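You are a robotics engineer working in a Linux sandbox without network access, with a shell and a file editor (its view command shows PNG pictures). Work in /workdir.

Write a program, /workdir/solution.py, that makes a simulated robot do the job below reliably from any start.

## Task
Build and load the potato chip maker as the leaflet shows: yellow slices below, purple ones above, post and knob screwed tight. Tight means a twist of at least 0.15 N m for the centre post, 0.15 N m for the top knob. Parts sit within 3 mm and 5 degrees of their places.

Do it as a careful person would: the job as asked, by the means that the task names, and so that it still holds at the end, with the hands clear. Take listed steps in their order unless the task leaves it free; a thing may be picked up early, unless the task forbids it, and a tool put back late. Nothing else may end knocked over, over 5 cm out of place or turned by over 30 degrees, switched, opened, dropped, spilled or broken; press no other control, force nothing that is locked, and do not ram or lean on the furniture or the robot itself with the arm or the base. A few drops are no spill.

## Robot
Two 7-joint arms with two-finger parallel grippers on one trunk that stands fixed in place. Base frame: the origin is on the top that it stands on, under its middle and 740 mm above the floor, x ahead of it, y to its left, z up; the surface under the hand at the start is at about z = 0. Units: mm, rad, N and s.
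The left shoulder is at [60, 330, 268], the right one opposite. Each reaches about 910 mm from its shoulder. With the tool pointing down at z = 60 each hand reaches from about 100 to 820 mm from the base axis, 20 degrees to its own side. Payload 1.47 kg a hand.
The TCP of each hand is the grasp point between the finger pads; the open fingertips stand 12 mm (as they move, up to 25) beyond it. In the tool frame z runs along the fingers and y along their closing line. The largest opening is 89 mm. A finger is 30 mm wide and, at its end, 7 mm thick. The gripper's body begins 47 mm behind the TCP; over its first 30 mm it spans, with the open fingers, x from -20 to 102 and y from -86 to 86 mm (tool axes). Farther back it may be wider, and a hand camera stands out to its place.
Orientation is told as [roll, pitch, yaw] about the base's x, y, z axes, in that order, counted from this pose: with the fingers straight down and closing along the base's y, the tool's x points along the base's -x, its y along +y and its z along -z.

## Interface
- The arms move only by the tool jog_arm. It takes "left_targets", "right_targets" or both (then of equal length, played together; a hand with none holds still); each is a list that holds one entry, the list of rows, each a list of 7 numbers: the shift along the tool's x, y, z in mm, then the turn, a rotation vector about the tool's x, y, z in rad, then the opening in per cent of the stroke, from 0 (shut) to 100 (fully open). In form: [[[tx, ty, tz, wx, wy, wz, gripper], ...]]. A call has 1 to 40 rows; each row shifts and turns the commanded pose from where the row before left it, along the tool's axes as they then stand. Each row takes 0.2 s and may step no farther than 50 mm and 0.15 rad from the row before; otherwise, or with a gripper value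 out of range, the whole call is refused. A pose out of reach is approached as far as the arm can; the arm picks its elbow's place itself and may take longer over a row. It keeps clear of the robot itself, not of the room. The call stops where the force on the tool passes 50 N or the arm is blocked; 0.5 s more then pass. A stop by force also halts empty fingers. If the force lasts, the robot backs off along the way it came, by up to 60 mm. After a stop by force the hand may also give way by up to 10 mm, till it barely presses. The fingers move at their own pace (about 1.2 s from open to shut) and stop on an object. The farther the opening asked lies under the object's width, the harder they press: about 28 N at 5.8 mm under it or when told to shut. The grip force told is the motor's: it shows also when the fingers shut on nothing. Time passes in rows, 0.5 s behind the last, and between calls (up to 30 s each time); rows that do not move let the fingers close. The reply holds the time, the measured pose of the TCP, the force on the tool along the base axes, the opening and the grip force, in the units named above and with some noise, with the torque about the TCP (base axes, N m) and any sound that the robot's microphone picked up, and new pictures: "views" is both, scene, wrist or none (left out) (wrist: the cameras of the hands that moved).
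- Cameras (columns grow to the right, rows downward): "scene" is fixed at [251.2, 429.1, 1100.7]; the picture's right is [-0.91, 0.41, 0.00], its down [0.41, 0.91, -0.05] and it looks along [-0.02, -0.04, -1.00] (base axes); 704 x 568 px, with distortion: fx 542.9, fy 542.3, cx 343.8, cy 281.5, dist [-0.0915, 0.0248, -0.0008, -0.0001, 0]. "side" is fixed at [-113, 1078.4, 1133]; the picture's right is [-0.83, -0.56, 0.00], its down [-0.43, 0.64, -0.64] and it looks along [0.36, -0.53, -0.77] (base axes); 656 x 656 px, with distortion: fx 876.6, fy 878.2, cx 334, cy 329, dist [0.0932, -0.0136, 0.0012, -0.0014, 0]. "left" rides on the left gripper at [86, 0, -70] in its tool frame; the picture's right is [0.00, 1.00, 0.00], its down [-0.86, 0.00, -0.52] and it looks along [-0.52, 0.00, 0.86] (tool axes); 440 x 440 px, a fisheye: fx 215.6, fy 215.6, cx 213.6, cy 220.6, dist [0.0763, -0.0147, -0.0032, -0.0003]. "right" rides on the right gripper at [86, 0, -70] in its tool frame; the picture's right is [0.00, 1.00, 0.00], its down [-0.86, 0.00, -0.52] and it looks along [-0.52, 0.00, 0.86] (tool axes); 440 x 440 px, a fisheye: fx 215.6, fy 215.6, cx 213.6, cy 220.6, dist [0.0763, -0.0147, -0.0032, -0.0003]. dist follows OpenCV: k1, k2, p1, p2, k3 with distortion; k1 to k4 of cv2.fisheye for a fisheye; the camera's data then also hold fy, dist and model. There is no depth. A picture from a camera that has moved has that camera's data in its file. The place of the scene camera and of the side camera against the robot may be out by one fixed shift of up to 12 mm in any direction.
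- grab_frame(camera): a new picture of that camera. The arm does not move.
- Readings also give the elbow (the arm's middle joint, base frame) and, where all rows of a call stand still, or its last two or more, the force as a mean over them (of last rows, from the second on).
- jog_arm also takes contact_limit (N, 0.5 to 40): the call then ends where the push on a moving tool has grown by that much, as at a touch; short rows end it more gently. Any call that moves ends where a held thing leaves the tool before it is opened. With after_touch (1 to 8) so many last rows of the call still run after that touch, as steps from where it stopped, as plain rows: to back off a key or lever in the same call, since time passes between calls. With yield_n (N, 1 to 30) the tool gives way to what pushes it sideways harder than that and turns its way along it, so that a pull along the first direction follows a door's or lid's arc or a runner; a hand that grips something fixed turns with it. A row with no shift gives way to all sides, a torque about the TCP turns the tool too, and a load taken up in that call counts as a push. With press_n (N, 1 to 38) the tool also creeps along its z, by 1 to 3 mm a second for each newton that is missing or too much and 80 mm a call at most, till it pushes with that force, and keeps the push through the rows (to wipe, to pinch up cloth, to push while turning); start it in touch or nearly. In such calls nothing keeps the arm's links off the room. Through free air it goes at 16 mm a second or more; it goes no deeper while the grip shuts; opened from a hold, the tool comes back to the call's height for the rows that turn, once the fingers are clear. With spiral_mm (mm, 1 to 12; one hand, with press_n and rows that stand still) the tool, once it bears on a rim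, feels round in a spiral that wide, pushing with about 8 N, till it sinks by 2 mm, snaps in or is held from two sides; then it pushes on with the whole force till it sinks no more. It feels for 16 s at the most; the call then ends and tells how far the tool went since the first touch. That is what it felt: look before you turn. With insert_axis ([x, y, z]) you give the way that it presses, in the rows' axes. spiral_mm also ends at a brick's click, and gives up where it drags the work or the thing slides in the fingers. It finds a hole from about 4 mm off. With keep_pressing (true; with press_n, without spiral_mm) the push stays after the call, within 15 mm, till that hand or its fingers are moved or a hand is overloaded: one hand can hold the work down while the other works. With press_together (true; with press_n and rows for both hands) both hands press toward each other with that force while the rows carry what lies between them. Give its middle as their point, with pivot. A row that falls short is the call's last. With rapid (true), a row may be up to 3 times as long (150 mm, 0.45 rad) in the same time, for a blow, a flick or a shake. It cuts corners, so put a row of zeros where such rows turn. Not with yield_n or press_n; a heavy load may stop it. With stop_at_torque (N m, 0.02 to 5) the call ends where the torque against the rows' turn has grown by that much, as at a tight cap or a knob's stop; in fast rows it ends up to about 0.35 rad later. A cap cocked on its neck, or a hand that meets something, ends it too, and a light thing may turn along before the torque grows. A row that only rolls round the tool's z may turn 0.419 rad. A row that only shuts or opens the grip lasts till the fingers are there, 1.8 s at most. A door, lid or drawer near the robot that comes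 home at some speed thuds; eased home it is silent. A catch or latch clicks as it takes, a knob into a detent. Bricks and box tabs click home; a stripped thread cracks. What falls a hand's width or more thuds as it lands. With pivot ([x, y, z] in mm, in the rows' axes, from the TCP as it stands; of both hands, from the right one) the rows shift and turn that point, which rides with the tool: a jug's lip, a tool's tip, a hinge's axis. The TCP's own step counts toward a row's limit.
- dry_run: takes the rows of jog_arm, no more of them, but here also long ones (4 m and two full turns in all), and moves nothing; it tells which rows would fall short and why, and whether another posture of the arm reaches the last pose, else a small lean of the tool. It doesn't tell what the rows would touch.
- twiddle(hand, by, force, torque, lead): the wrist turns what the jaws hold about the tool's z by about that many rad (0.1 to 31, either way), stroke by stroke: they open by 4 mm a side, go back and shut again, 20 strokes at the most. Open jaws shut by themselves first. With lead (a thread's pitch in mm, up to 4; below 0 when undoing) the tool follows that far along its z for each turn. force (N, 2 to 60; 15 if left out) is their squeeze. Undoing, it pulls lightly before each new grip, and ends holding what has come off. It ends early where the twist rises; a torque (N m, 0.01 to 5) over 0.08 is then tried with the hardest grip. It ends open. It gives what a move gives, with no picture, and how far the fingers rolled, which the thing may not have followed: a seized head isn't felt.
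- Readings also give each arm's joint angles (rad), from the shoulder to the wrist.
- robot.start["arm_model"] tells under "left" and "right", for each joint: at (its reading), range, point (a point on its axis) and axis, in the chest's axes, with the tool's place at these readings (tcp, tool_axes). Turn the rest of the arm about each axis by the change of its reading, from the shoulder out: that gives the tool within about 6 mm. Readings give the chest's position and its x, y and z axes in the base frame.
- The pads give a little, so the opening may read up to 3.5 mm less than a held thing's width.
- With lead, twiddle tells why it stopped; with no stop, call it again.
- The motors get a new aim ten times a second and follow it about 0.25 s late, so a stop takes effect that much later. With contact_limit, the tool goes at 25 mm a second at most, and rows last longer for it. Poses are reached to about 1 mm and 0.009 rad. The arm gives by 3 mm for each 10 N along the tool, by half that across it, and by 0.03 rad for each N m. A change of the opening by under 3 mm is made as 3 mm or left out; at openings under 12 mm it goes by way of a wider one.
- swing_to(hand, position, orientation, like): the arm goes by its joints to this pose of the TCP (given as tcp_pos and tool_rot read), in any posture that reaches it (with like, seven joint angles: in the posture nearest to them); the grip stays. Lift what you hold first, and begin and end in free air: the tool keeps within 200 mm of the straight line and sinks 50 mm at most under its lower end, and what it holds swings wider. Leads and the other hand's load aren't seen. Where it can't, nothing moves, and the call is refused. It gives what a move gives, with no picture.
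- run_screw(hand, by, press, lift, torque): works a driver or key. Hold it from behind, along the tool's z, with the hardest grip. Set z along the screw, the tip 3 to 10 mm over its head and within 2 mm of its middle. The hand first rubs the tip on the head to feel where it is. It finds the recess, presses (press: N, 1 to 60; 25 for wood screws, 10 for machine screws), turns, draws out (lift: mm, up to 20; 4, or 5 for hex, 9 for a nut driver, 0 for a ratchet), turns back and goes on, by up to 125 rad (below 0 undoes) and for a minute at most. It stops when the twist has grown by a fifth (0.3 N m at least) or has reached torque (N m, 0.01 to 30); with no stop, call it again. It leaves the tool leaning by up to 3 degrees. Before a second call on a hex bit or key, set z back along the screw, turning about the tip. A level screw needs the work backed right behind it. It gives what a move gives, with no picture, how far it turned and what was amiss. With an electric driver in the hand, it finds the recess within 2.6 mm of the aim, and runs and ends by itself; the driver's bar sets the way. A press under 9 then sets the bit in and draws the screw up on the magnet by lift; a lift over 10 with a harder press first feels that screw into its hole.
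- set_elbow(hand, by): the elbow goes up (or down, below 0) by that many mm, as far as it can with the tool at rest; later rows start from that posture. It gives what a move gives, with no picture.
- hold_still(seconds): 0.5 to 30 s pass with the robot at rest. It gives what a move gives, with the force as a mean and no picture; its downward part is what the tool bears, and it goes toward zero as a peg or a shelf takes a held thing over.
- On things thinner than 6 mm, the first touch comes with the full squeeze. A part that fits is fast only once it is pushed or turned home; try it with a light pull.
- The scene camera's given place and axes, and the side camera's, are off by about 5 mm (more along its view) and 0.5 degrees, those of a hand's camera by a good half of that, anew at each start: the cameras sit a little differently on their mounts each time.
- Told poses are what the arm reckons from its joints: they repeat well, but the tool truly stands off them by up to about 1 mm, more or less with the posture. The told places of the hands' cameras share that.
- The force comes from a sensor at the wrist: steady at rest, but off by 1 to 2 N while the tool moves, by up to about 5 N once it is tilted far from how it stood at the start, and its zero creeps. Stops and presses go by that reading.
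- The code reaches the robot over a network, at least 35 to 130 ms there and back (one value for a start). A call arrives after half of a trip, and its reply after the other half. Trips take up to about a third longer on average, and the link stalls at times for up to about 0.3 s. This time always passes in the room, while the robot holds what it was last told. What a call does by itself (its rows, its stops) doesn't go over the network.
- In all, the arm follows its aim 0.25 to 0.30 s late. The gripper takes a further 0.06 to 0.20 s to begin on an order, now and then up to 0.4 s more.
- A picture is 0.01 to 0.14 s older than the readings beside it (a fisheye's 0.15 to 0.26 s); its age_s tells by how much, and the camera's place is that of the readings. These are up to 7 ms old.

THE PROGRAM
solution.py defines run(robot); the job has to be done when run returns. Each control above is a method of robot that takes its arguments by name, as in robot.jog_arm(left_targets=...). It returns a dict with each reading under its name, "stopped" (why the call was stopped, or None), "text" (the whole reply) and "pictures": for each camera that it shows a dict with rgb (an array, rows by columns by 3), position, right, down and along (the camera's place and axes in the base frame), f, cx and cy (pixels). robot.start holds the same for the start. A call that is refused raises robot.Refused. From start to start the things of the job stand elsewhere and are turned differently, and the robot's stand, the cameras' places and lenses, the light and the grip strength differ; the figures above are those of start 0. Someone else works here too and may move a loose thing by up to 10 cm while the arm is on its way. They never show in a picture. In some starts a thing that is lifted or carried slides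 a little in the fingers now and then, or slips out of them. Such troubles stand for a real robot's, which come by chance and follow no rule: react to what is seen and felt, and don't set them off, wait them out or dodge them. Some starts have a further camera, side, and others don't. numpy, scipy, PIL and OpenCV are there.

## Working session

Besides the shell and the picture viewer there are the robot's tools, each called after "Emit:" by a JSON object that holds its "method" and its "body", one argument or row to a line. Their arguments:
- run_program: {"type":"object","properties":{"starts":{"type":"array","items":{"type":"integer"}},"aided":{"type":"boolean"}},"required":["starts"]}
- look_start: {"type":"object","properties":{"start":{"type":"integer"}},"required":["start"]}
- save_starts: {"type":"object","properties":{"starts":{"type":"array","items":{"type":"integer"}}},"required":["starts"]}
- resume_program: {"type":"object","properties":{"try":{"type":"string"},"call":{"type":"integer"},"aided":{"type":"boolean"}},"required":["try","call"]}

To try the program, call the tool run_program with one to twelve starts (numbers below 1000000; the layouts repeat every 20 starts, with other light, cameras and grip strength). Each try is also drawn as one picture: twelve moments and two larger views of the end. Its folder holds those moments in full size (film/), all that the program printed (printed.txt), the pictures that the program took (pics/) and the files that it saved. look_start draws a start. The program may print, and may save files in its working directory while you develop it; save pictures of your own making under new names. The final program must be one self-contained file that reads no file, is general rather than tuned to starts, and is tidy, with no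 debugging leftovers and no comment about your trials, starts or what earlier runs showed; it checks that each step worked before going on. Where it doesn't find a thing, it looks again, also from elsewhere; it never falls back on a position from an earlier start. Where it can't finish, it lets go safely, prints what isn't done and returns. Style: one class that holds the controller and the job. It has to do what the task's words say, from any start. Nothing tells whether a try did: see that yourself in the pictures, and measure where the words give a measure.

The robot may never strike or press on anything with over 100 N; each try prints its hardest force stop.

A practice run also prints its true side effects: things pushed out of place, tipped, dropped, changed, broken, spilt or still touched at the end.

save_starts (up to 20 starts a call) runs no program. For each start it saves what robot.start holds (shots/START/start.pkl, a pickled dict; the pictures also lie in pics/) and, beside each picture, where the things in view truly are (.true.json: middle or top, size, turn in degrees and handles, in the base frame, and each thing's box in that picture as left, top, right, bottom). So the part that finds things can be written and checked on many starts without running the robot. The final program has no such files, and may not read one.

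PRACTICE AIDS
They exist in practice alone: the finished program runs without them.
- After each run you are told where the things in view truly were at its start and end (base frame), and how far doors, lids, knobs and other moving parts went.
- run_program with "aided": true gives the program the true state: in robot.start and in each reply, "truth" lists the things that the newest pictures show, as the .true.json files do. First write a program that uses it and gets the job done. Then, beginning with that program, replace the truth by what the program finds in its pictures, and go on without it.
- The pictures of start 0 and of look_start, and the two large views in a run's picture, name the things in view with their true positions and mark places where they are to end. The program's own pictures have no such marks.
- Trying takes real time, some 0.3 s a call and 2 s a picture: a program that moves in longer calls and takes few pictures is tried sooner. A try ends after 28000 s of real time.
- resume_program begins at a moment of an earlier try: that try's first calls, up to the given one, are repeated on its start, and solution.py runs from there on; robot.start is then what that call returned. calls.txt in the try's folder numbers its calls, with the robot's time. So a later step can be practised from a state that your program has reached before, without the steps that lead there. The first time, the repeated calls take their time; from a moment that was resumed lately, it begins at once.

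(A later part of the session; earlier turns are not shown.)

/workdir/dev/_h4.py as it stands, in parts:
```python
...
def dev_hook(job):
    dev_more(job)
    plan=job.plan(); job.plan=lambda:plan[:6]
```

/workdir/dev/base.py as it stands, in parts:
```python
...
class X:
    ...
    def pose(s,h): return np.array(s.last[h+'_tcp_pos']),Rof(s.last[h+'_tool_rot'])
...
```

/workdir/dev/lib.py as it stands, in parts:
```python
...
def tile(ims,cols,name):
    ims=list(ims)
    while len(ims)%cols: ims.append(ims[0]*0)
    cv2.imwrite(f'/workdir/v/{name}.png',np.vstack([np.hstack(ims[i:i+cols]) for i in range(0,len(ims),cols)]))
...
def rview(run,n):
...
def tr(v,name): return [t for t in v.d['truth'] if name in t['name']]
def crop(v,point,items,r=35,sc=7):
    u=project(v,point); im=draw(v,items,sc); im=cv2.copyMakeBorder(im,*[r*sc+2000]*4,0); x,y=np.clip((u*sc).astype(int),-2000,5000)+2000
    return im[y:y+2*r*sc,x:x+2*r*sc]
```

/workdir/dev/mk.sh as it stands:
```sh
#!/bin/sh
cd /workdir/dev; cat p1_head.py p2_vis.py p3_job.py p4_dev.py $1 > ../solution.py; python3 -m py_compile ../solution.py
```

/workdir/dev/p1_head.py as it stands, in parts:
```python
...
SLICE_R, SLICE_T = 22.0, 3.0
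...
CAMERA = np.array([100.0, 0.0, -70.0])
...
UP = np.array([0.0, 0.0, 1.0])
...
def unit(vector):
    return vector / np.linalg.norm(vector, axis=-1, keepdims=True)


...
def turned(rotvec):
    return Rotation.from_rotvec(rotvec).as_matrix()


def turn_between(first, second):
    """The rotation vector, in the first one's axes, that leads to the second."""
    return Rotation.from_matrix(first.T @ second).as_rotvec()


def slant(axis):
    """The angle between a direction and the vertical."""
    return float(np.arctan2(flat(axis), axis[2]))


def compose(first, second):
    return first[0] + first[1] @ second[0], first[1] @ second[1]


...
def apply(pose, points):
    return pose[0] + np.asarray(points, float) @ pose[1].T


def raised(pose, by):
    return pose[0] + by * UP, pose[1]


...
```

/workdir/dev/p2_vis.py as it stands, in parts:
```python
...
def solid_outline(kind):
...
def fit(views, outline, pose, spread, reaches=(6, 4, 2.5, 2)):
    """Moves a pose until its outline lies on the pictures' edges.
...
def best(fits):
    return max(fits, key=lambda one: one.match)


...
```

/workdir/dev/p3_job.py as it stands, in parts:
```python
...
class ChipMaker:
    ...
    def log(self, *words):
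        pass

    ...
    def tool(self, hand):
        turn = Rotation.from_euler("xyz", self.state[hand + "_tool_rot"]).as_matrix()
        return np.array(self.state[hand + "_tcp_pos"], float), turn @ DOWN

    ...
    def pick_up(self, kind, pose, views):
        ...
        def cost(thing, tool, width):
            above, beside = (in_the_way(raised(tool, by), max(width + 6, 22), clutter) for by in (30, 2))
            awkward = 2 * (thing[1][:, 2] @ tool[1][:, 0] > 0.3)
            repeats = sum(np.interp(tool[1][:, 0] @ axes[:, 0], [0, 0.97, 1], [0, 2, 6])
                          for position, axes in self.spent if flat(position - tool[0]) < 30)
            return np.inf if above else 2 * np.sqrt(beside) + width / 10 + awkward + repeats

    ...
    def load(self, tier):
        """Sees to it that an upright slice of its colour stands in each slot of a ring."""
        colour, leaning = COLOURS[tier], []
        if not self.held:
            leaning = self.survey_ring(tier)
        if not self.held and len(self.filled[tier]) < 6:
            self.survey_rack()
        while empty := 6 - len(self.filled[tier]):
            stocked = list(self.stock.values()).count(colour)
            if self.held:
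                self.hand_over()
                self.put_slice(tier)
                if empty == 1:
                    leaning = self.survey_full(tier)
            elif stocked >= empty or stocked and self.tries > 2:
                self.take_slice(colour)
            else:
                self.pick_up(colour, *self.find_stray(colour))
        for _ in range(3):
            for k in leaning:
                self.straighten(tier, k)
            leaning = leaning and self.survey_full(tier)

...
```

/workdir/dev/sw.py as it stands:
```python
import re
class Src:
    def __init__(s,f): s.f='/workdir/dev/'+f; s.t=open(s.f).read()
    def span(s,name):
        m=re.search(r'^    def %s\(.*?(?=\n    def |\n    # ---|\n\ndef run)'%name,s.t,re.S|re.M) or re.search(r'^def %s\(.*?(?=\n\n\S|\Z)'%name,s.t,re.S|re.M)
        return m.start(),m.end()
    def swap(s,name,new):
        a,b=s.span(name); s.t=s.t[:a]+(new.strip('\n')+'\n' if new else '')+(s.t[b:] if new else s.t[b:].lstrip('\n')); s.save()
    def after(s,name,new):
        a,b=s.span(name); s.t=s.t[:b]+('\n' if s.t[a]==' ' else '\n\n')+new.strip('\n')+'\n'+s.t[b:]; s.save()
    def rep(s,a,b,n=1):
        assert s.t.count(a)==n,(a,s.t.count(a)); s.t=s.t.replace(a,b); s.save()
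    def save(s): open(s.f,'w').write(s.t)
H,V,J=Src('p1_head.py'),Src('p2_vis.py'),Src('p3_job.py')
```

```bash
cd /workdir; for s in 31 13 14; do echo == $s; sed -n '/DROP/,$p' runs/069_start$s/log.txt | grep -v -E 'see ring|leans|confirm|STEP|jog_arm' | cut -c1-210 | head -75; done
```

```text
== 31
[137 213.5] DROP yellow [247.08 311.24  86.89]
[139 216.9] SETBACK the yellow slice slipped out of the fingers
[147 227.4] stock -----ypppppp
[153 238.6] stray yellow [260. 310.   0.] [(array([233.9, 325.8,  36.3]), 61, 0.79, np.float32(0.8))]
[153 238.6] stray truth [233.0, 325.0, 37.0] 39 -93.0 [13.0, 61.0]
[156 247.8] pick left 44.0 4.4 [ 0.18 -0.17  0.35] 0.83 yaw 0.3 slant 0.27
[166 260.2] pick down 0.11 [-0.55  0.07  4.95] [0.5, -0.1, 0.8]
[168 262.6] pinch 43.3 43.7 0.5 [0.3, 0.3, 0.5] 30.69
[170 264.7] pinched 8.0 0.05 0.13 [0.12 0.03 0.06] [-0.03  0.05  7.99]
[171 266.0] SETBACK the fingers missed the slice's rim
[179 278.4] stock -----ypppppp
[185 289.1] stray yellow [260.   325.82   0.  ] [(array([233.1, 325.6,  35.3]), 61, 0.76, np.float32(0.81))]
[185 289.1] stray truth [233.0, 326.0, 37.0] 40 -95.0 [12.0, 61.0]
[191] REFUSED swing_to it found no way there; nothing moved
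[191 298.2] SETBACK it found no way there; nothing moved
[203 318.6] stock -----ypppppp
[206 324.3] slice yellow [0.8 2.  0.1] 1.0 0.4
[211 330.7] SETBACK the fingers met something on their way round the yellow slice
[219 343.1] stock -----ypppppp
[222 348.6] slice yellow [0.6 2.3 0.1] 1.0 0.57
[227 355.0] SETBACK the fingers met something on their way round the yellow slice
[235 367.2] stock -----ypppppp
[238 373.0] slice yellow [0.6 2.4 0.1] 1.0 0.49
[240 376.8] SETBACK the fingers met something on their way round the yellow slice
[248 388.6] stock -----ypppppp
[251 394.8] slice yellow [0.7 2.5 0.1] 1.0 0.46
[254 399.4] SETBACK the fingers met something on their way round the yellow slice
[262 411.6] stock -----ypppppp
[265 417.0] slice yellow [1.2 3.1 0.1] 1.0 0.4
[267 420.7] SETBACK the fingers met something on their way round the yellow slice
[275 433.0] stock -----ypppppp
[278 438.7] slice yellow [1.3 3.2 0.1] 1.0 0.43
[280 442.5] SETBACK the fingers met something on their way round the yellow slice
cpu 15
== 13
[135 208.5] DROP yellow [261.8  383.63 104.91]
[137 211.9] SETBACK the yellow slice slipped out of the fingers
[145 223.3] stock -----ypppppp
[151 233.9] stray yellow [260.  383.7   0. ] []
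[157 247.7] stray yellow [300.   436.94   0.  ] [(array([259.1, 396.1,  34.2]), 86, 0.93, np.float32(0.61))]
[157 247.7] stray truth [261.0, 395.0, 40.0] 37 -89.0 [9.0, 71.0]
[160 252.6] pick left 3.0 0.3 [0.37 0.19 1.15] 0.62 yaw -1.54 slant 0.06
[162 255.7] grab yellow left miss [-0.1  0.6 -0.2] [-0.319, -0.576, 0.016, 3.072, -0.016, 0.712, 1.3]
[163 257.3] width 2.4 24.6 [0.1, 0.1, 0.1]
[173 269.9] slice down 5 -0.26 slid [0.  0.  7.5] [1.  0.4 0.3] [-0.1, 0.1, -0.1]
[179 278.9] slice yellow [ 0.3 -0.1 -0. ] 1.0 0.94
[182 283.3] grab yellow left miss [0.  0.2 0.1] [0.206, -0.457, 0.119, 3.067, -0.503, 0.89, 2.524]
[183 284.9] width 2.4 24.5 [0.0, 0.2, -0.1]
[184 286.2] DROP yellow [250.02 366.24 118.76]
[186 289.9] SETBACK the yellow slice slipped out of the fingers
[194 302.9] stock -----ypppppp
[197 308.6] slice yellow [0.1 0.4 0. ] 1.0 0.14
[204 322.8] stray yellow [260.  368.5   0. ] [(array([228. , 370.5,  18.5]), 1, 1.0, np.float32(0.89))]
[204 322.8] stray truth [227.0, 370.0, 19.0] 90 -67.0 [18.0, 21.0]
[208 333.1] slide [227.98 370.51  19.69] [70.  0.  0.] 0.3 [-0.45  0.09  1.87] [0.0, 0.0, 0.2]
[209 337.5] slid [70.4  0.5 -0.5] [-2.1, 0.5, 6.7]
[210 338.8] SETBACK the place is out of reach
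[218 349.1] stock ------pppppp
[224 359.4] stray yellow [297.98 370.51   0.  ] [(array([293.7, 370.7,  18.9]), 4, 1.0, np.float32(0.87))]
[224 359.4] stray truth [293.0, 370.0, 19.0] 90 -67.0 [18.0, 21.0]
[227 365.9] pick left 44.0 4.4 [-0.23  0.27 -1.29] 0.82 yaw -2.88 slant 0.0
[236 377.0] pick down 2.63 [ 0.46 -0.1   2.37] [0.0, -0.1, 0.2]
[238 379.3] pinch 43.3 43.2 0.4 [-0.1, 0.0, 1.7] 18.69
[240 381.4] pinched 7.8 0.78 0.39 [-1.3  -0.01 -0.01] [1.19 0.63 6.66]
[247 390.0] pick down 2.63 [ 0.14 -0.08  2.37] [0.0, -0.1, 0.5]
[249 392.3] pinch 43.1 43.2 1.0 [-0.7, 0.0, 3.1] 19.07
[251 394.4] pinched 7.6 0.86 0.41 [-1.31  0.4  -0.01] [1.09 0.98 6.44]
[257 402.0] pick down 2.63 [1.11 0.18 2.37] [0.0, -0.2, 1.0]
[259 404.3] pinch 43.1 43.2 0.6 [0.1, 0.1, 1.9] 19.27
[261 406.4] pinched 7.2 0.84 0.42 [-1.34  0.32  0.07] [0.94 0.82 6.16]
[267 414.4] pick down 2.53 [ 0.27 -0.15  2.47] [-0.6, -0.2, 0.7]
[269 416.7] pinch 43.1 43.2 0.7 [0.0, 0.1, 2.1] 18.77
[271 418.8] pinched 7.8 0.78 0.41 [-1.41  0.18  0.05] [1.03 1.   6.67]
[274 424.3] pick down 2.63 [-0.51  0.06  2.37] [0.0, 0.2, 0.4]
[276 426.3] pinch 42.7 43.2 0.1 [-0.2, 0.0, 2.1] 19.02
[278 428.4] pinched 7.4 0.82 0.43 [-1.41  0.2  -0.11] [1.02 0.75 6.31]
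[279 429.6] SETBACK the fingers missed the slice's rim
[287 440.3] stock ------pppppp
[293 451.0] stray yellow [293.72 370.69   0.  ] [(array([293.3, 371.7,  20.6]), 10, 1.0, np.float32(0.88))]
[293 451.0] stray truth [293.0, 371.0, 19.0] 90 -67.0 [18.0, 21.0]
[296 458.8] pick left 44.0 4.4 [ 0.99 -0.12 -1.81] 0.8 yaw 1.83 slant 0.0
[299 464.9] pick down 2.95 [ 0.24 -0.31  2.05] [-0.4, -0.2, 0.9]
[301 467.2] pinch 43.3 43.7 1.2 [-0.2, -0.2, 0.2] 18.29
[303 469.3] pinched 7.9 0.97 0.49 [ 0.03  1.46 -0.19] [ 0.5  -1.34  6.63]
[306 474.6] pick down 2.75 [-0.21  0.19  2.25] [-0.3, -0.2, 0.7]
[308 476.6] pinch 43.1 43.7 1.7 [0.0, 0.0, 0.2] 18.17
[310 478.7] pinched 8.1 0.02 0.93 [-0.28  0.16 -0.02] [0.02 0.99 8.02]
[310 478.7] width 43.2 1.1 [-0.2, 0.0, 0.0]
[312 481.0] in hand yellow [-0.2 -0.   0.2] [ 0.1  1.  -0. ] 0.74 0.86
[315 486.9] in hand yellow [-0.1 -0.   0.1] [ 0.   0.8 -0. ] 0.75 0.9
[322 500.6] meet -0.83 [-0.13  0.17 -1.07] [-0.154, -0.506, 0.003, 2.428, 0.827, 1.442, 1.211] [0.784, -0.033, 0.087, 2.051, 0.918, 0.649, 0.258] 
[323 502.2] width 2.4 24.4 [0.0, -1.5, -0.2]
[334 518.7] slice down 4 0.47 slid [-0.   -0.    1.25] [ 0.2  0.4 -0.5] [-0.1, -0.7, 0.5]
cpu 19
== 14
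[135 210.9] DROP yellow [282.76 302.24  86.77]
[137 214.3] SETBACK the yellow slice slipped out of the fingers
[145 224.9] stock ----yypppppp
[148 230.2] slice yellow [0. 0. 0.] 1.0 0.0
[155 240.8] stray yellow [282.9 303.9   0. ] [(array([262.7, 296.6,  17.9]), 5, 0.8, np.float32(0.92))]
[155 240.8] stray truth [263.0, 297.0, 19.0] 90 -80.0 [18.0, 21.0]
[163 254.5] pick right 44.0 4.4 [-0.04 -0.14 -1.81] 0.85 yaw -2.62 slant 0.0
[170 264.8] pick down 2.25 [ 0.49 -0.29  2.75] [-0.2, -0.4, 0.6]
[172 267.1] pinch 43.3 43.6 0.5 [0.3, -0.3, 0.9] 16.99
[174 269.2] pinched 7.6 0.64 0.43 [-1.36 -0.26 -0.02] [1.18 0.55 6.57]
[181 278.4] pick down 2.25 [ 0.31 -0.97  2.75] [-0.2, -0.4, 0.7]
[183 280.5] pinch 43.1 43.6 0.3 [0.0, 0.0, 0.2] 16.47
[185 282.6] pinched 8.6 0.07 0.55 [ 0.34 -1.56  0.23] [-1.24  0.15  8.88]
[185 282.6] width 43.6 0.4 [0.1, -0.1, -0.3]
[187 284.8] in hand yellow [-0.2 -0.   0.1] [0.1 0.7 0. ] 0.77 0.76
[190 290.6] in hand yellow [ 0.  -0.   0.2] [0.  0.9 0. ] 0.76 0.86
[197 302.9] meet -0.82 [-0.4   0.01 -0.7 ] [0.922, -0.028, -0.044, 2.077, 0.929, 0.618, 1.796] [-0.258, -0.522, 0.093, 2.396, 0.853, 1.501, -0.36] 
[198 304.5] width 2.4 24.1 [1.5, -1.1, 0.8]
[208 322.6] slice down 4 0.48 slid [-0.   -0.    1.75] [ 0.2  0.2 -0.5] [-0.3, 0.1, -0.2]
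[214 331.1] slice yellow [0.6 0.3 0. ] 1.0 1.0
[216 334.7] grab yellow left miss [-0.6 -0.3 -0.4] [0.471, -0.506, 0.065, 3.063, -0.347, 0.824, -0.681]
[217 336.4] width 2.4 24.7 [-1.1, 0.7, -0.7]
[218 337.6] DROP yellow [242.04 273.75  78.88]
[228 351.7] lower 7.53 0.0 [ 0.76 -0.64 -7.53]
[228 351.7] slice down 3 7.53 slid [ 0.   -0.01  7.5 ] [ 0.8 -0.6 -7.5] [-0.5, -0.4, 0.0]
[228 351.7] SETBACK the slice did not go into its slot
[237 362.3] lower 8.08 0.0 [ 0.85 -0.43 -8.08]
[237 362.3] slice down 3 8.08 slid [ 0.01 -0.01  7.25] [ 0.9 -0.4 -8.1] [0.0, -0.6, 0.0]
[237 362.3] SETBACK the slice did not go into its slot
[246 372.8] lower 8.18 -0.3 [ 0.2  -0.03 -8.48]
[246 372.8] slice down 3 8.48 slid [-0.01  0.04  7.25] [ 0.2 -0.  -8.5] [-0.2, -0.6, -0.1]
[246 372.8] SETBACK the slice did not go into its slot
[255 383.4] lower 8.43 -0.3 [ 0.64 -0.4  -8.73]
[255 383.4] slice down 3 8.73 slid [0.   0.02 6.5 ] [ 0.6 -0.4 -8.7] [-0.2, -0.8, 0.1]
cpu 11
```

```bash
cd /workdir; sed -n '/^\[156/,/^\[171/p;/^\[203/,/^\[213/p;/^\[275/,$p' runs/069_start31/log.txt | cut -c1-220; python3 - <<'EOF'
exec(open('/workdir/dev/lib.py').read())
ims=[]
for n in (153,156,170,206,238,278):
    v=rview('069_start31',n); ims.append(crop(v,np.array([233,325,36.]),[],r=70,sc=3))
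tile(ims,3,'b31')
EOF
```

```text
[156 247.8] pick left 44.0 4.4 [ 0.18 -0.17  0.35] 0.83 yaw 0.3 slant 0.27
[166 260.2] pick down 0.11 [-0.55  0.07  4.95] [0.5, -0.1, 0.8]
[168 262.6] pinch 43.3 43.7 0.5 [0.3, 0.3, 0.5] 30.69
[170 264.7] pinched 8.0 0.05 0.13 [0.12 0.03 0.06] [-0.03  0.05  7.99]
[171 266.0] SETBACK the fingers missed the slice's rim
[203 318.6] confirm rack [335.1 366.8   1.2] 91.7 1.0 0.92
[203 318.6] stock -----ypppppp
[206 324.3] confirm rack [333.3 367.   -0.5] 91.9 0.94 0.64
[206 324.3] slice yellow [0.8 2.  0.1] 1.0 0.4
[211 330.7]   jog_arm {'stopped': "stopped in row 8 (left hand): the force on the tool changed by as much as was asked"}
[211 330.7] SETBACK the fingers met something on their way round the yellow slice
[212 332.2] STEP load 0
[216 339.2] see ring 0 [340.5 137.1  10.3] 55.7 1.0 0.83
[216 339.2] leans [-0.017, 0.0, -0.004, 0.013, None, None]
[219 343.1] confirm rack [334.9 367.2   1.1] 91.7 1.0 0.92
[219 343.1] stock -----ypppppp
[222 348.6] confirm rack [333.7 367.   -0.6] 91.9 0.94 0.67
[222 348.6] slice yellow [0.6 2.3 0.1] 1.0 0.57
[227 355.0]   jog_arm {'stopped': "stopped in row 8 (left hand): the force on the tool changed by as much as was asked"}
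[227 355.0] SETBACK the fingers met something on their way round the yellow slice
[228 356.5] STEP load 0
[232 363.3] see ring 0 [340.1 137.2  10.2] 55.6 1.0 0.81
[232 363.3] leans [-0.022, 0.0, 0.009, 0.022, None, None]
[235 367.2] confirm rack [334.8 366.6   1.3] 91.7 1.0 0.91
[235 367.2] stock -----ypppppp
[238 373.0] confirm rack [333.4 367.1  -0.7] 91.8 0.94 0.66
[238 373.0] slice yellow [0.6 2.4 0.1] 1.0 0.49
[240 376.8]   jog_arm {'stopped': "stopped in row 8 (left hand): the force on the tool changed by as much as was asked"}
[240 376.8] SETBACK the fingers met something on their way round the yellow slice
[241 378.2] STEP load 0
[245 384.6] see ring 0 [340.4 137.1  10.3] 55.6 1.0 0.78
[245 384.6] leans [-0.017, 0.004, 0.004, 0.022, None, None]
[248 388.6] confirm rack [335.  367.4   1.2] 91.7 1.0 0.92
[248 388.6] stock -----ypppppp
[251 394.8] confirm rack [333.5 367.2  -0.7] 91.8 0.93 0.66
[251 394.8] slice yellow [0.7 2.5 0.1] 1.0 0.46
[254 399.4]   jog_arm {'stopped': "stopped in row 8 (left hand): the force on the tool changed by as much as was asked"}
[254 399.4] SETBACK the fingers met something on their way round the yellow slice
[255 400.9] STEP load 0
[259 407.8] see ring 0 [340.2 137.4  10.1] 55.7 1.0 0.79
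[259 407.8] leans [-0.017, 0.004, 0.0, 0.017, None, None]
[262 411.6] confirm rack [334.8 367.5   1.2] 91.8 1.0 0.91
[262 411.6] stock -----ypppppp
[265 417.0] confirm rack [333.6 366.9  -0.7] 91.9 0.94 0.63
[265 417.0] slice yellow [1.2 3.1 0.1] 1.0 0.4
[267 420.7]   jog_arm {'stopped': "stopped in row 8 (left hand): the force on the tool changed by as much as was asked"}
[267 420.7] SETBACK the fingers met something on their way round the yellow slice
[268 422.2] STEP load 0
[272 429.1] see ring 0 [340.4 137.2  10.1] 55.7 1.0 0.8
[272 429.1] leans [-0.022, -0.009, 0.0, 0.026, None, None]
[275 433.0] confirm rack [334.9 366.7   1.2] 91.8 1.0 0.9
[275 433.0] confirm rack [334.9 366.7   1.2] 91.8 1.0 0.9
[275 433.0] stock -----ypppppp
[275 433.0] stock -----ypppppp
[278 438.7] confirm rack [333.6 367.1  -0.6] 91.9 0.94 0.64
[278 438.7] confirm rack [333.6 367.1  -0.6] 91.9 0.94 0.64
[278 438.7] slice yellow [1.3 3.2 0.1] 1.0 0.43
[278 438.7] slice yellow [1.3 3.2 0.1] 1.0 0.43
[280 442.5]   jog_arm {'stopped': "stopped in row 8 (left hand): the force on the tool changed by as much as was asked"}
[280 442.5]   jog_arm {'stopped': "stopped in row 8 (left hand): the force on the tool changed by as much as was asked"}
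[280 442.5] SETBACK the fingers met something on their way round the yellow slice
[280 442.5] SETBACK the fingers met something on their way round the yellow slice
[281 444.0] STEP put_back
[281 444.0] STEP put_back
[281 444.0] STEP park left
[281 444.0] STEP park left
[285 449.9] STEP park right
[285 449.9] STEP park right
cpu 15
cpu 15
```

View /workdir/v/b31.png

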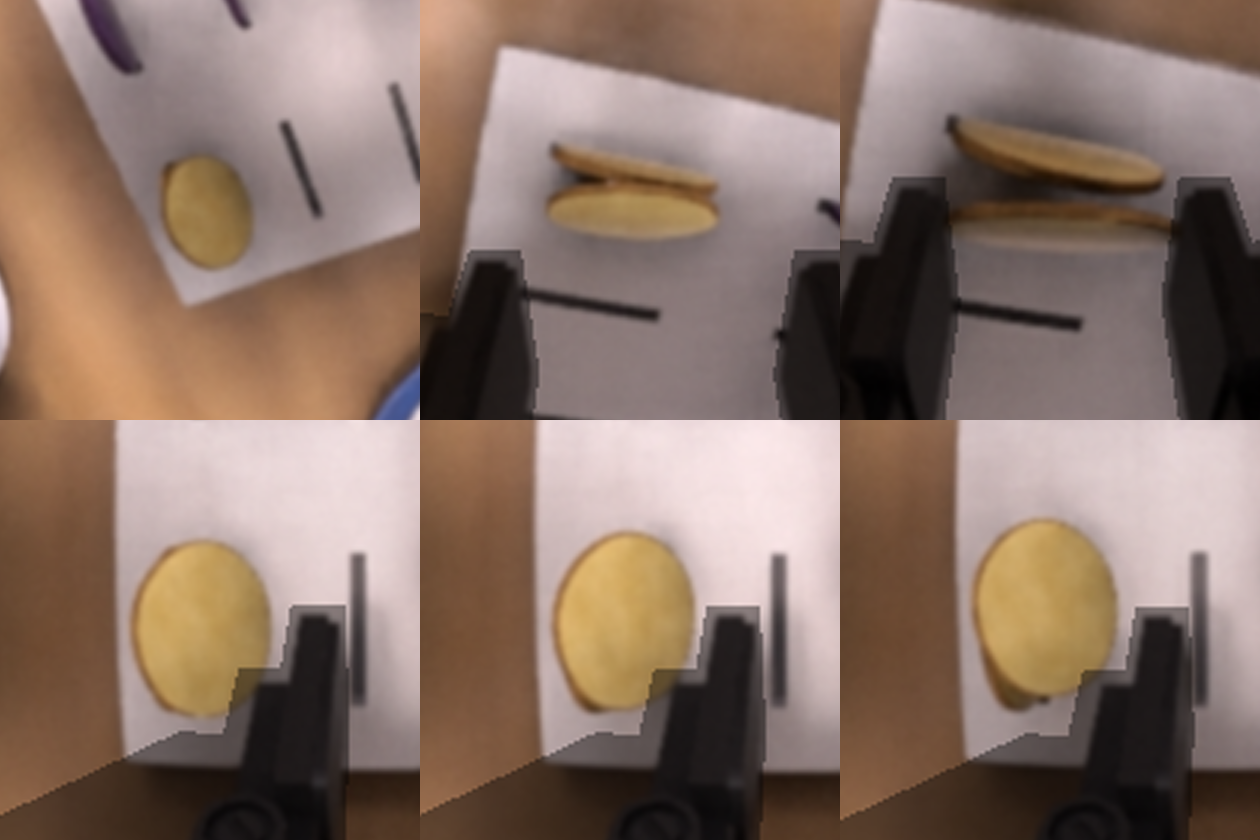

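```bash
cd /workdir; cat > dev/t31.py <<'EOF'
exec(open('/workdir/dev/lib.py').read()); exec(open('/workdir/dev/p3_job.py').read())
import re
# replays every pinch check in the recent logs, with the present and a wider fit
for f in sorted(glob.glob('/workdir/runs/0[56]*/log.txt')):
    run=f.split('/')[-2]; pose=None; done=set()
    for l in open(f):
        m=re.match(r'\[(\d+) [\d.]+\] stray (yellow|purple) \[.*?\] \[\(array\(\[(.*?)\]\), (\d+)',l)
        if m: ns=int(m[1]); colour=m[2]; at=np.array([float(x) for x in m[3].split(',')]); pose=None
        m=re.match(r'\[(\d+) [\d.]+\] pick (left|right) 44',l)
        if m: npick=int(m[1])
        m=re.match(r'\[(\d+) [\d.]+\] pinched ([\d.]+) ([\d.]+) ([\d.]+)',l)
        if m and m[1] not in done:
            done.add(m[1]); lift,a,b=map(float,m.groups()[1:])
            if max(a,b)>0.5: continue
            v=rview(run,int(m[1]))
            if pose is None:
                ps=[int(x[-7:-4]) for x in sorted(glob.glob(f'/workdir/runs/{run}/c*.pkl')) if int(x[-7:-4])<=ns][-3:]
                vs=[rview(run,n) for n in ps]+[rview(run,npick)]
                starts=[(at,Rotation.from_euler('ZX',[y,t],degrees=True).as_matrix()) for t in (90,62,35,10) for y in range(0,360,30)]
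                p=best(fit(vs,solid_outline(colour),s,[1,1,1,.3,0,.3]) for s in starts).pose
                n=p[1][:,1]; y=v.tool[1][:,1]; ac=unit(y-n*(n@y)); fr=np.cross(ac,n); pose=p[0],np.array([ac,np.cross(fr,ac),fr]).T
            w=best(fit([v],solid_outline(colour),compose(raised(pose,lift),(np.zeros(3),turned([t,0,0]))),[2,3,3,.15,0,.1],(8,5,3,2)) for t in (0,-.25,.25))
            w0=fit([v],solid_outline(colour),raised(pose,lift),[2,3,3,.2,0,.1],(8,5,3,2))
            print(run,m[1],a,b,'| wide',round(w.match,2),w.pose[0]-pose[0],np.degrees(turn_between(pose[1],w.pose[1])).round(),'| one',round(w0.match,2),w0.pose[0]-pose[0],'slant',round(np.degrees(slant(pose[1][:,1]))))
EOF
python3 dev/t31.py; grep -h -c pinched runs/0[56]*/log.txt | paste -sd+ | bc
```

```text
066_start641 197 0.0 0.04 | wide 0.05 [-0.81 -1.72 10.5 ] [ 7. -0.  1.] | one 0.05 [-0.13 -0.38  8.6 ] slant 1
069_start31 170 0.05 0.13 | wide 0.24 [ 1.72 -0.41  9.36] [24. -0.  0.] | one 0.1 [0.43 0.24 8.21] slant 61bash: bc: command not found
```

```bash
cd /workdir; cat runs/0[56]*/log.txt | grep -c pinched; python3 - <<'EOF'
exec(open('/workdir/dev/lib.py').read())
for n in (156,170,179):
    v=rview('069_start31',n); print(n,v.tool[0],[(t['centre'],t['tilt'],t['yaw']) for t in tr(v,'yellow') if t['centre'][1]>300])
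v=rview('069_start31',170); t=[t for t in tr(v,'yellow') if t['centre'][1]>300 and t['centre'][2]>30][0]
y=v.tool[1][:,1]; ims=[]
for tilt in np.radians([10,20,30,40]):
    ac=y; n=turned(tilt*ac)@unit(np.cross(ac,UP))
    if n[0]*n[2]<0: n=turned(-tilt*ac)@unit(np.cross(ac,UP))
    p=(np.array(t['centre'],float),np.array([ac,n,np.cross(ac,n)]).T)
    f=fit([v],solid_outline('yellow'),p,[1,1,1,.05,0,0],(4,3,2)); print(round(f.match,2),f.seen,f.pose[0])
    ims.append(crop(v,p[0],[(solid_outline('yellow'),f.pose)],r=55,sc=4))
v2=SimpleNamespace(**vars(v)); v2.rgb=np.repeat(np.clip(v.tints['lemon']*1000+100,0,255)[...,None],3,2); ims.append(crop(v2,p[0],[],r=55,sc=4))
v2.rgb=np.repeat(np.clip(v.tints['yellow']*600+100,0,255)[...,None],3,2); ims.append(crop(v2,p[0],[],r=55,sc=4))
tile(ims,3,'c31')
EOF
```

```text
22
156 [244.4 326.3 103.4] [([224.0, 325.0, 28.0], 8, -89.0), ([233.0, 325.0, 37.0], 39, -93.0)]
170 [244.  326.9  62.4] [([224.0, 325.0, 28.0], 8, -89.0), ([233.0, 326.0, 45.0], 39, -93.0)]
179 [355.  364.8 199.7] [([224.0, 325.0, 28.0], 8, -89.0), ([233.0, 326.0, 37.0], 40, -95.0)]
0.08 0.6875 [233.19 326.36  45.12]
0.15 0.825 [233.36 326.06  45.17]
0.12 0.8461538461538461 [233.28 326.09  45.14]
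0.05 0.7674418604651163 [233.06 326.13  45.05]
```

View /workdir/v/c31.png

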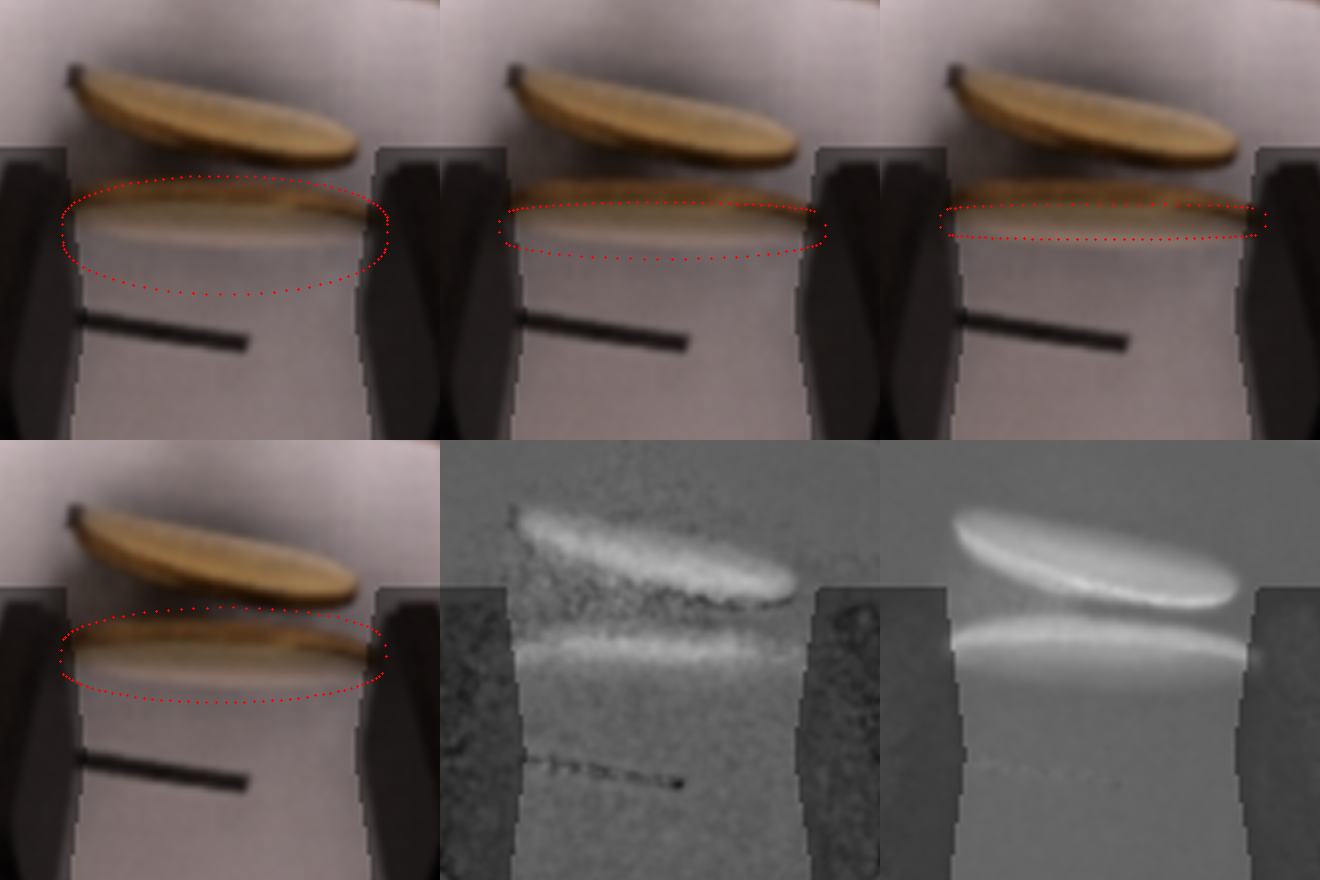

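```bash
cd /workdir/dev; cat > e72.py <<'EOF'
from sw import *
J.rep('''            awkward = 2 * (thing[1][:, 2] @ tool[1][:, 0] > 0.3)
''','''            edge_on = width == 2 * SLICE_R and abs(unit(apply(tool, CAMERA) - thing[0]) @ thing[1][:, 1]) < 0.3
            awkward = 2 * (thing[1][:, 2] @ tool[1][:, 0] > 0.3) + 5 * edge_on
''')
J.rep('''            elif stocked >= empty or stocked and self.tries > 2:
''','''            elif stocked >= empty or stocked and self.tries in (3, 5, 7):  # the others may hem a fallen one in
''')
EOF
python3 e72.py; ./mk.sh _h5.py; grep -n "edge_on\|in (3, 5, 7)" p3_job.py | cut -c1-80
```

```text
620:            edge_on = width == 2 * SLICE_R and abs(unit(apply(tool, CAMERA) 
621:            awkward = 2 * (thing[1][:, 2] @ tool[1][:, 0] > 0.3) + 5 * edge_
874:            elif stocked >= empty or stocked and self.tries in (3, 5, 7):  #
```

Emit:
{"method": "run_program", "body": {
  "starts": [31,2,4,8,7],
  "aided": true
}}

```text
start 31: the program ran to its end; ended at 423 s after 270 calls; force stops 0; side effects: none; picture: runs/070_start31/film.png
truly, at the start (base frame, mm): drip dish middle [340.0, 137.0, 21.0], turned 78.0 degrees; slotted ring middle [234.0, -412.0, 13.0], turned -87.0 degrees; yellow potato slice middle [225.0, 325.0, 28.0], turned -88.0 degrees; yellow potato slice middle [269.0, 326.0, 28.0], turned -88.0 degrees; yellow potato slice middle [313.0, 328.0, 28.0], turned -88.0 degrees; yellow potato slice middle [357.0, 329.0, 28.0], turned -88.0 degrees; yellow potato slice middle [401.0, 331.0, 28.0], turned -88.0 degrees; yellow potato slice middle [445.0, 332.0, 28.0], turned -88.0 degrees; slotted ring middle [380.0, -316.0, 13.0], turned -87.0 degrees; purple potato slice middle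 [223.0, 405.0, 28.0], turned -88.0 degrees; purple potato slice middle [267.0, 406.0, 28.0], turned -88.0 degrees; purple potato slice middle [311.0, 408.0, 28.0], turned -88.0 degrees; purple potato slice middle [355.0, 409.0, 28.0], turned -88.0 degrees; purple potato slice middle [399.0, 411.0, 28.0], turned -88.0 degrees; purple potato slice middle [443.0, 412.0, 28.0], turned -88.0 degrees; centre post middle [401.0, -445.0, 49.0], turned 93.0 degrees
truly, at the end (base frame, mm): drip dish middle [340.0, 137.0, 21.0], turned 78.0 degrees; slotted ring middle [341.0, 138.0, 19.0], turned -4.0 degrees; yellow potato slice middle [389.0, 134.0, 35.0], turned 176.0 degrees; yellow potato slice middle [362.0, 92.0, 35.0], turned 116.0 degrees; yellow potato slice middle [368.0, 178.0, 35.0], turned 55.0 degrees; yellow potato slice middle [313.0, 97.0, 35.0], turned -125.0 degrees; yellow potato slice middle [319.0, 183.0, 35.0], turned -64.0 degrees; yellow potato slice middle [291.0, 142.0, 35.0], turned -5.0 degrees; slotted ring middle [380.0, -316.0, 13.0], turned -87.0 degrees; purple potato slice middle [223.0, 405.0, 28.0], turned -88.0 degrees; purple potato slice middle [267.0, 406.0, 28.0], turned -88.0 degrees; purple potato slice middle [311.0, 408.0, 28.0], turned -88.0 degrees; purple potato slice middle [355.0, 409.0, 28.0], turned -88.0 degrees; purple potato slice middle [399.0, 411.0, 28.0], turned -88.0 degrees; purple potato slice middle [443.0, 412.0, 28.0], turned -88.0 degrees; centre post middle [401.0, -445.0, 49.0], turned 93.0 degrees
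Setback: the yellow slice slipped out of the fingers.
Setback: the yellow slice slipped out of the fingers.

start 2: the program ran to its end; ended at 350 s after 231 calls; force stops 0; side effects: none; picture: runs/070_start2/film.png
truly, at the start (base frame, mm): drip dish middle [326.0, -33.0, 21.0], turned -166.0 degrees; slotted ring middle [243.0, -446.0, 13.0], turned -79.0 degrees; yellow potato slice middle [217.0, 248.0, 28.0], turned -85.0 degrees; yellow potato slice middle [261.0, 252.0, 28.0], turned -85.0 degrees; yellow potato slice middle [305.0, 256.0, 28.0], turned -85.0 degrees; yellow potato slice middle [349.0, 259.0, 28.0], turned -85.0 degrees; yellow potato slice middle [393.0, 263.0, 28.0], turned -85.0 degrees; yellow potato slice middle [437.0, 267.0, 28.0], turned -85.0 degrees; slotted ring middle [373.0, -329.0, 13.0], turned -79.0 degrees; purple potato slice middle [211.0, 328.0, 28.0], turned -85.0 degrees; purple potato slice middle [254.0, 332.0, 28.0], turned -85.0 degrees; purple potato slice middle [298.0, 335.0, 28.0], turned -85.0 degrees; purple potato slice middle [342.0, 339.0, 28.0], turned -85.0 degrees; purple potato slice middle [386.0, 343.0, 28.0], turned -85.0 degrees; purple potato slice middle [430.0, 346.0, 28.0], turned -85.0 degrees; centre post middle [412.0, -453.0, 49.0], turned 101.0 degrees
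truly, at the end (base frame, mm): drip dish middle [326.0, -33.0, 21.0], turned -166.0 degrees; slotted ring middle [326.0, -32.0, 19.0], turned 37.0 degrees; yellow potato slice middle [373.0, -51.0, 35.0], turned -23.0 degrees; yellow potato slice middle [333.0, -82.0, 35.0], turned -83.0 degrees; yellow potato slice middle [286.0, -62.0, 35.0], turned 37.0 degrees; yellow potato slice middle [365.0, -3.0, 35.0], turned 36.0 degrees; yellow potato slice middle [280.0, -11.0, 35.0], turned -23.0 degrees; yellow potato slice middle [320.0, 17.0, 35.0], turned -84.0 degrees; slotted ring middle [373.0, -329.0, 13.0], turned -79.0 degrees; purple potato slice middle [211.0, 328.0, 28.0], turned -85.0 degrees; purple potato slice middle [254.0, 332.0, 28.0], turned -85.0 degrees; purple potato slice middle [298.0, 335.0, 28.0], turned -85.0 degrees; purple potato slice middle [342.0, 339.0, 28.0], turned -85.0 degrees; purple potato slice middle [386.0, 343.0, 28.0], turned -85.0 degrees; purple potato slice middle [430.0, 347.0, 28.0], turned -85.0 degrees; centre post middle [412.0, -453.0, 49.0], turned 101.0 degrees
Setback: the yellow slice slipped out of the fingers.

start 4: the program ran to its end; ended at 460 s after 300 calls; force stops 0; side effects: none; picture: runs/070_start4/film.png
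truly, at the start (base frame, mm): drip dish middle [342.0, 1.0, 21.0], turned -159.0 degrees; slotted ring middle [269.0, -412.0, 13.0], turned -92.0 degrees; yellow potato slice middle [224.0, 361.0, 28.0], turned -108.0 degrees; yellow potato slice middle [266.0, 348.0, 28.0], turned -108.0 degrees; yellow potato slice middle [308.0, 334.0, 28.0], turned -108.0 degrees; yellow potato slice middle [350.0, 321.0, 28.0], turned -108.0 degrees; yellow potato slice middle [391.0, 307.0, 28.0], turned -108.0 degrees; yellow potato slice middle [433.0, 294.0, 28.0], turned -108.0 degrees; slotted ring middle [422.0, -327.0, 13.0], turned -92.0 degrees; purple potato slice middle [248.0, 437.0, 28.0], turned -108.0 degrees; purple potato slice middle [290.0, 424.0, 28.0], turned -108.0 degrees; purple potato slice middle [332.0, 410.0, 28.0], turned -108.0 degrees; purple potato slice middle [374.0, 397.0, 28.0], turned -108.0 degrees; purple potato slice middle [416.0, 384.0, 28.0], turned -108.0 degrees; purple potato slice middle [458.0, 370.0, 28.0], turned -108.0 degrees; centre post middle [432.0, -458.0, 49.0], turned 88.0 degrees
truly, at the end (base frame, mm): drip dish middle [342.0, 1.0, 21.0], turned -159.0 degrees; slotted ring middle [269.0, -412.0, 13.0], turned -92.0 degrees; yellow potato slice middle [386.0, -17.0, 35.0], turned 160.0 degrees; yellow potato slice middle [349.0, -48.0, 35.0], turned 99.0 degrees; yellow potato slice middle [301.0, -32.0, 35.0], turned 39.0 degrees; yellow potato slice middle [381.0, 33.0, 35.0], turned -140.0 degrees; yellow potato slice middle [296.0, 17.0, 35.0], turned 160.0 degrees; yellow potato slice middle [333.0, 49.0, 35.0], turned 100.0 degrees; slotted ring middle [341.0, 1.0, 19.0], turned -20.0 degrees; purple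 potato slice middle [248.0, 437.0, 28.0], turned -108.0 degrees; purple potato slice middle [290.0, 424.0, 28.0], turned -108.0 degrees; purple potato slice middle [332.0, 410.0, 28.0], turned -108.0 degrees; purple potato slice middle [374.0, 397.0, 28.0], turned -108.0 degrees; purple potato slice middle [416.0, 383.0, 28.0], turned -108.0 degrees; purple potato slice middle [458.0, 370.0, 28.0], turned -108.0 degrees; centre post middle [432.0, -458.0, 49.0], turned 88.0 degrees
Setback: the fingers met something on their way round the ring.
Setback: the yellow slice slipped out of the fingers.
Setback: the yellow slice slipped out of the fingers.

start 8: the program ran to its end; ended at 525 s after 331 calls; force stops 0; side effects: none; picture: runs/070_start8/film.png
truly, at the start (base frame, mm): drip dish middle [330.0, -1.0, 21.0], turned 86.0 degrees; slotted ring middle [234.0, -375.0, 13.0], turned -87.0 degrees; yellow potato slice middle [245.0, 340.0, 28.0], turned -82.0 degrees; yellow potato slice middle [289.0, 346.0, 28.0], turned -82.0 degrees; yellow potato slice middle [332.0, 352.0, 28.0], turned -82.0 degrees; yellow potato slice middle [376.0, 358.0, 28.0], turned -82.0 degrees; yellow potato slice middle [419.0, 364.0, 28.0], turned -82.0 degrees; yellow potato slice middle [463.0, 369.0, 28.0], turned -82.0 degrees; slotted ring middle [380.0, -278.0, 13.0], turned -87.0 degrees; purple potato slice middle [234.0, 419.0, 28.0], turned -82.0 degrees; purple potato slice middle [278.0, 425.0, 28.0], turned -82.0 degrees; purple potato slice middle [321.0, 431.0, 28.0], turned -82.0 degrees; purple potato slice middle [365.0, 437.0, 28.0], turned -82.0 degrees; purple potato slice middle [409.0, 443.0, 28.0], turned -82.0 degrees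; purple potato slice middle [452.0, 449.0, 28.0], turned -82.0 degrees; centre post middle [401.0, -407.0, 49.0], turned 93.0 degrees
truly, at the end (base frame, mm): drip dish middle [330.0, -1.0, 21.0], turned 86.0 degrees; slotted ring middle [330.0, 0.0, 19.0], turned -20.0 degrees; yellow potato slice middle [339.0, -48.0, 35.0], turned 100.0 degrees; yellow potato slice middle [378.0, -16.0, 35.0], turned -20.0 degrees; yellow potato slice middle [293.0, -31.0, 35.0], turned -140.0 degrees; yellow potato slice middle [368.0, 32.0, 35.0], turned 39.0 degrees; yellow potato slice middle [282.0, 19.0, 35.0], turned -20.0 degrees; yellow potato slice middle [322.0, 49.0, 35.0], turned -80.0 degrees; slotted ring middle [380.0, -278.0, 13.0], turned -87.0 degrees; purple potato slice middle [233.0, 419.0, 28.0], turned -82.0 degrees; purple potato slice middle [277.0, 425.0, 28.0], turned -82.0 degrees; purple potato slice middle [321.0, 431.0, 28.0], turned -82.0 degrees; purple potato slice middle [364.0, 437.0, 28.0], turned -82.0 degrees; purple potato slice middle [408.0, 442.0, 28.0], turned -82.0 degrees; purple potato slice middle [452.0, 448.0, 28.0], turned -82.0 degrees; centre post middle [401.0, -407.0, 49.0], turned 93.0 degrees
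Setback: the yellow slice slipped out of the fingers.
Setback: the place is out of reach.
Setback: the yellow slice slipped out of the fingers.

start 7: the program ran to its end; ended at 525 s after 359 calls; force stops 0; side effects: none; picture: runs/070_start7/film.png
truly, at the start (base frame, mm): drip dish middle [338.0, -75.0, 21.0], turned -14.0 degrees; slotted ring middle [259.0, -514.0, 13.0], turned -85.0 degrees; yellow potato slice middle [215.0, 209.0, 28.0], turned -83.0 degrees; yellow potato slice middle [259.0, 215.0, 28.0], turned -83.0 degrees; yellow potato slice middle [302.0, 220.0, 28.0], turned -83.0 degrees; yellow potato slice middle [346.0, 226.0, 28.0], turned -83.0 degrees; yellow potato slice middle [390.0, 231.0, 28.0], turned -83.0 degrees; yellow potato slice middle [433.0, 236.0, 28.0], turned -83.0 degrees; slotted ring middle [401.0, -411.0, 13.0], turned -85.0 degrees; purple potato slice middle [205.0, 289.0, 28.0], turned -83.0 degrees; purple potato slice middle [249.0, 294.0, 28.0], turned -83.0 degrees; purple potato slice middle [292.0, 299.0, 28.0], turned -83.0 degrees; purple potato slice middle [336.0, 305.0, 28.0], turned -83.0 degrees; purple potato slice middle [380.0, 310.0, 28.0], turned -83.0 degrees; purple potato slice middle [423.0, 316.0, 28.0], turned -83.0 degrees; centre post middle [427.0, -540.0, 49.0], turned 95.0 degrees
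truly, at the end (base frame, mm): drip dish middle [338.0, -75.0, 21.0], turned -14.0 degrees; slotted ring middle [338.0, -74.0, 19.0], turned 35.0 degrees; yellow potato slice middle [343.0, -124.0, 35.0], turned 95.0 degrees; yellow potato slice middle [385.0, -95.0, 35.0], turned -25.0 degrees; yellow potato slice middle [297.0, -103.0, 35.0], turned 35.0 degrees; yellow potato slice middle [379.0, -45.0, 35.0], turned 35.0 degrees; yellow potato slice middle [292.0, -52.0, 35.0], turned -25.0 degrees; yellow potato slice middle [334.0, -24.0, 35.0], turned -85.0 degrees; slotted ring middle [401.0, -411.0, 13.0], turned -85.0 degrees; purple potato slice middle [204.0, 289.0, 28.0], turned -83.0 degrees; purple potato slice middle [248.0, 294.0, 28.0], turned -83.0 degrees; purple potato slice middle [292.0, 299.0, 28.0], turned -83.0 degrees; purple potato slice middle [335.0, 305.0, 28.0], turned -83.0 degrees; purple potato slice middle [379.0, 310.0, 28.0], turned -83.0 degrees; purple potato slice middle [423.0, 316.0, 28.0], turned -83.0 degrees; centre post middle [427.0, -540.0, 49.0], turned 95.0 degrees
Setback: the yellow slice slipped out of the fingers.
Setback: the yellow slice slipped out of the fingers.
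Setback: the yellow slice slipped out of the fingers.
```

```bash
cd /workdir/dev; sed -e 's/^DROP=.*/DROP={"post":1,"knob":1}; SEED=71; FAR=0.15; AFTER=0/' -e 's/job.plan=lambda:plan\[:6\]/job.plan=lambda:[p for p in plan if p[1].__name__!="load"]/' _h4.py > _h6.py; tail -4 _h6.py; ./mk.sh _h6.py
```

```text
DROP={"post":1,"knob":1}; SEED=71; FAR=0.15; AFTER=0
def dev_hook(job):
    dev_more(job)
    plan=job.plan(); job.plan=lambda:[p for p in plan if p[1].__name__!="load"]
```

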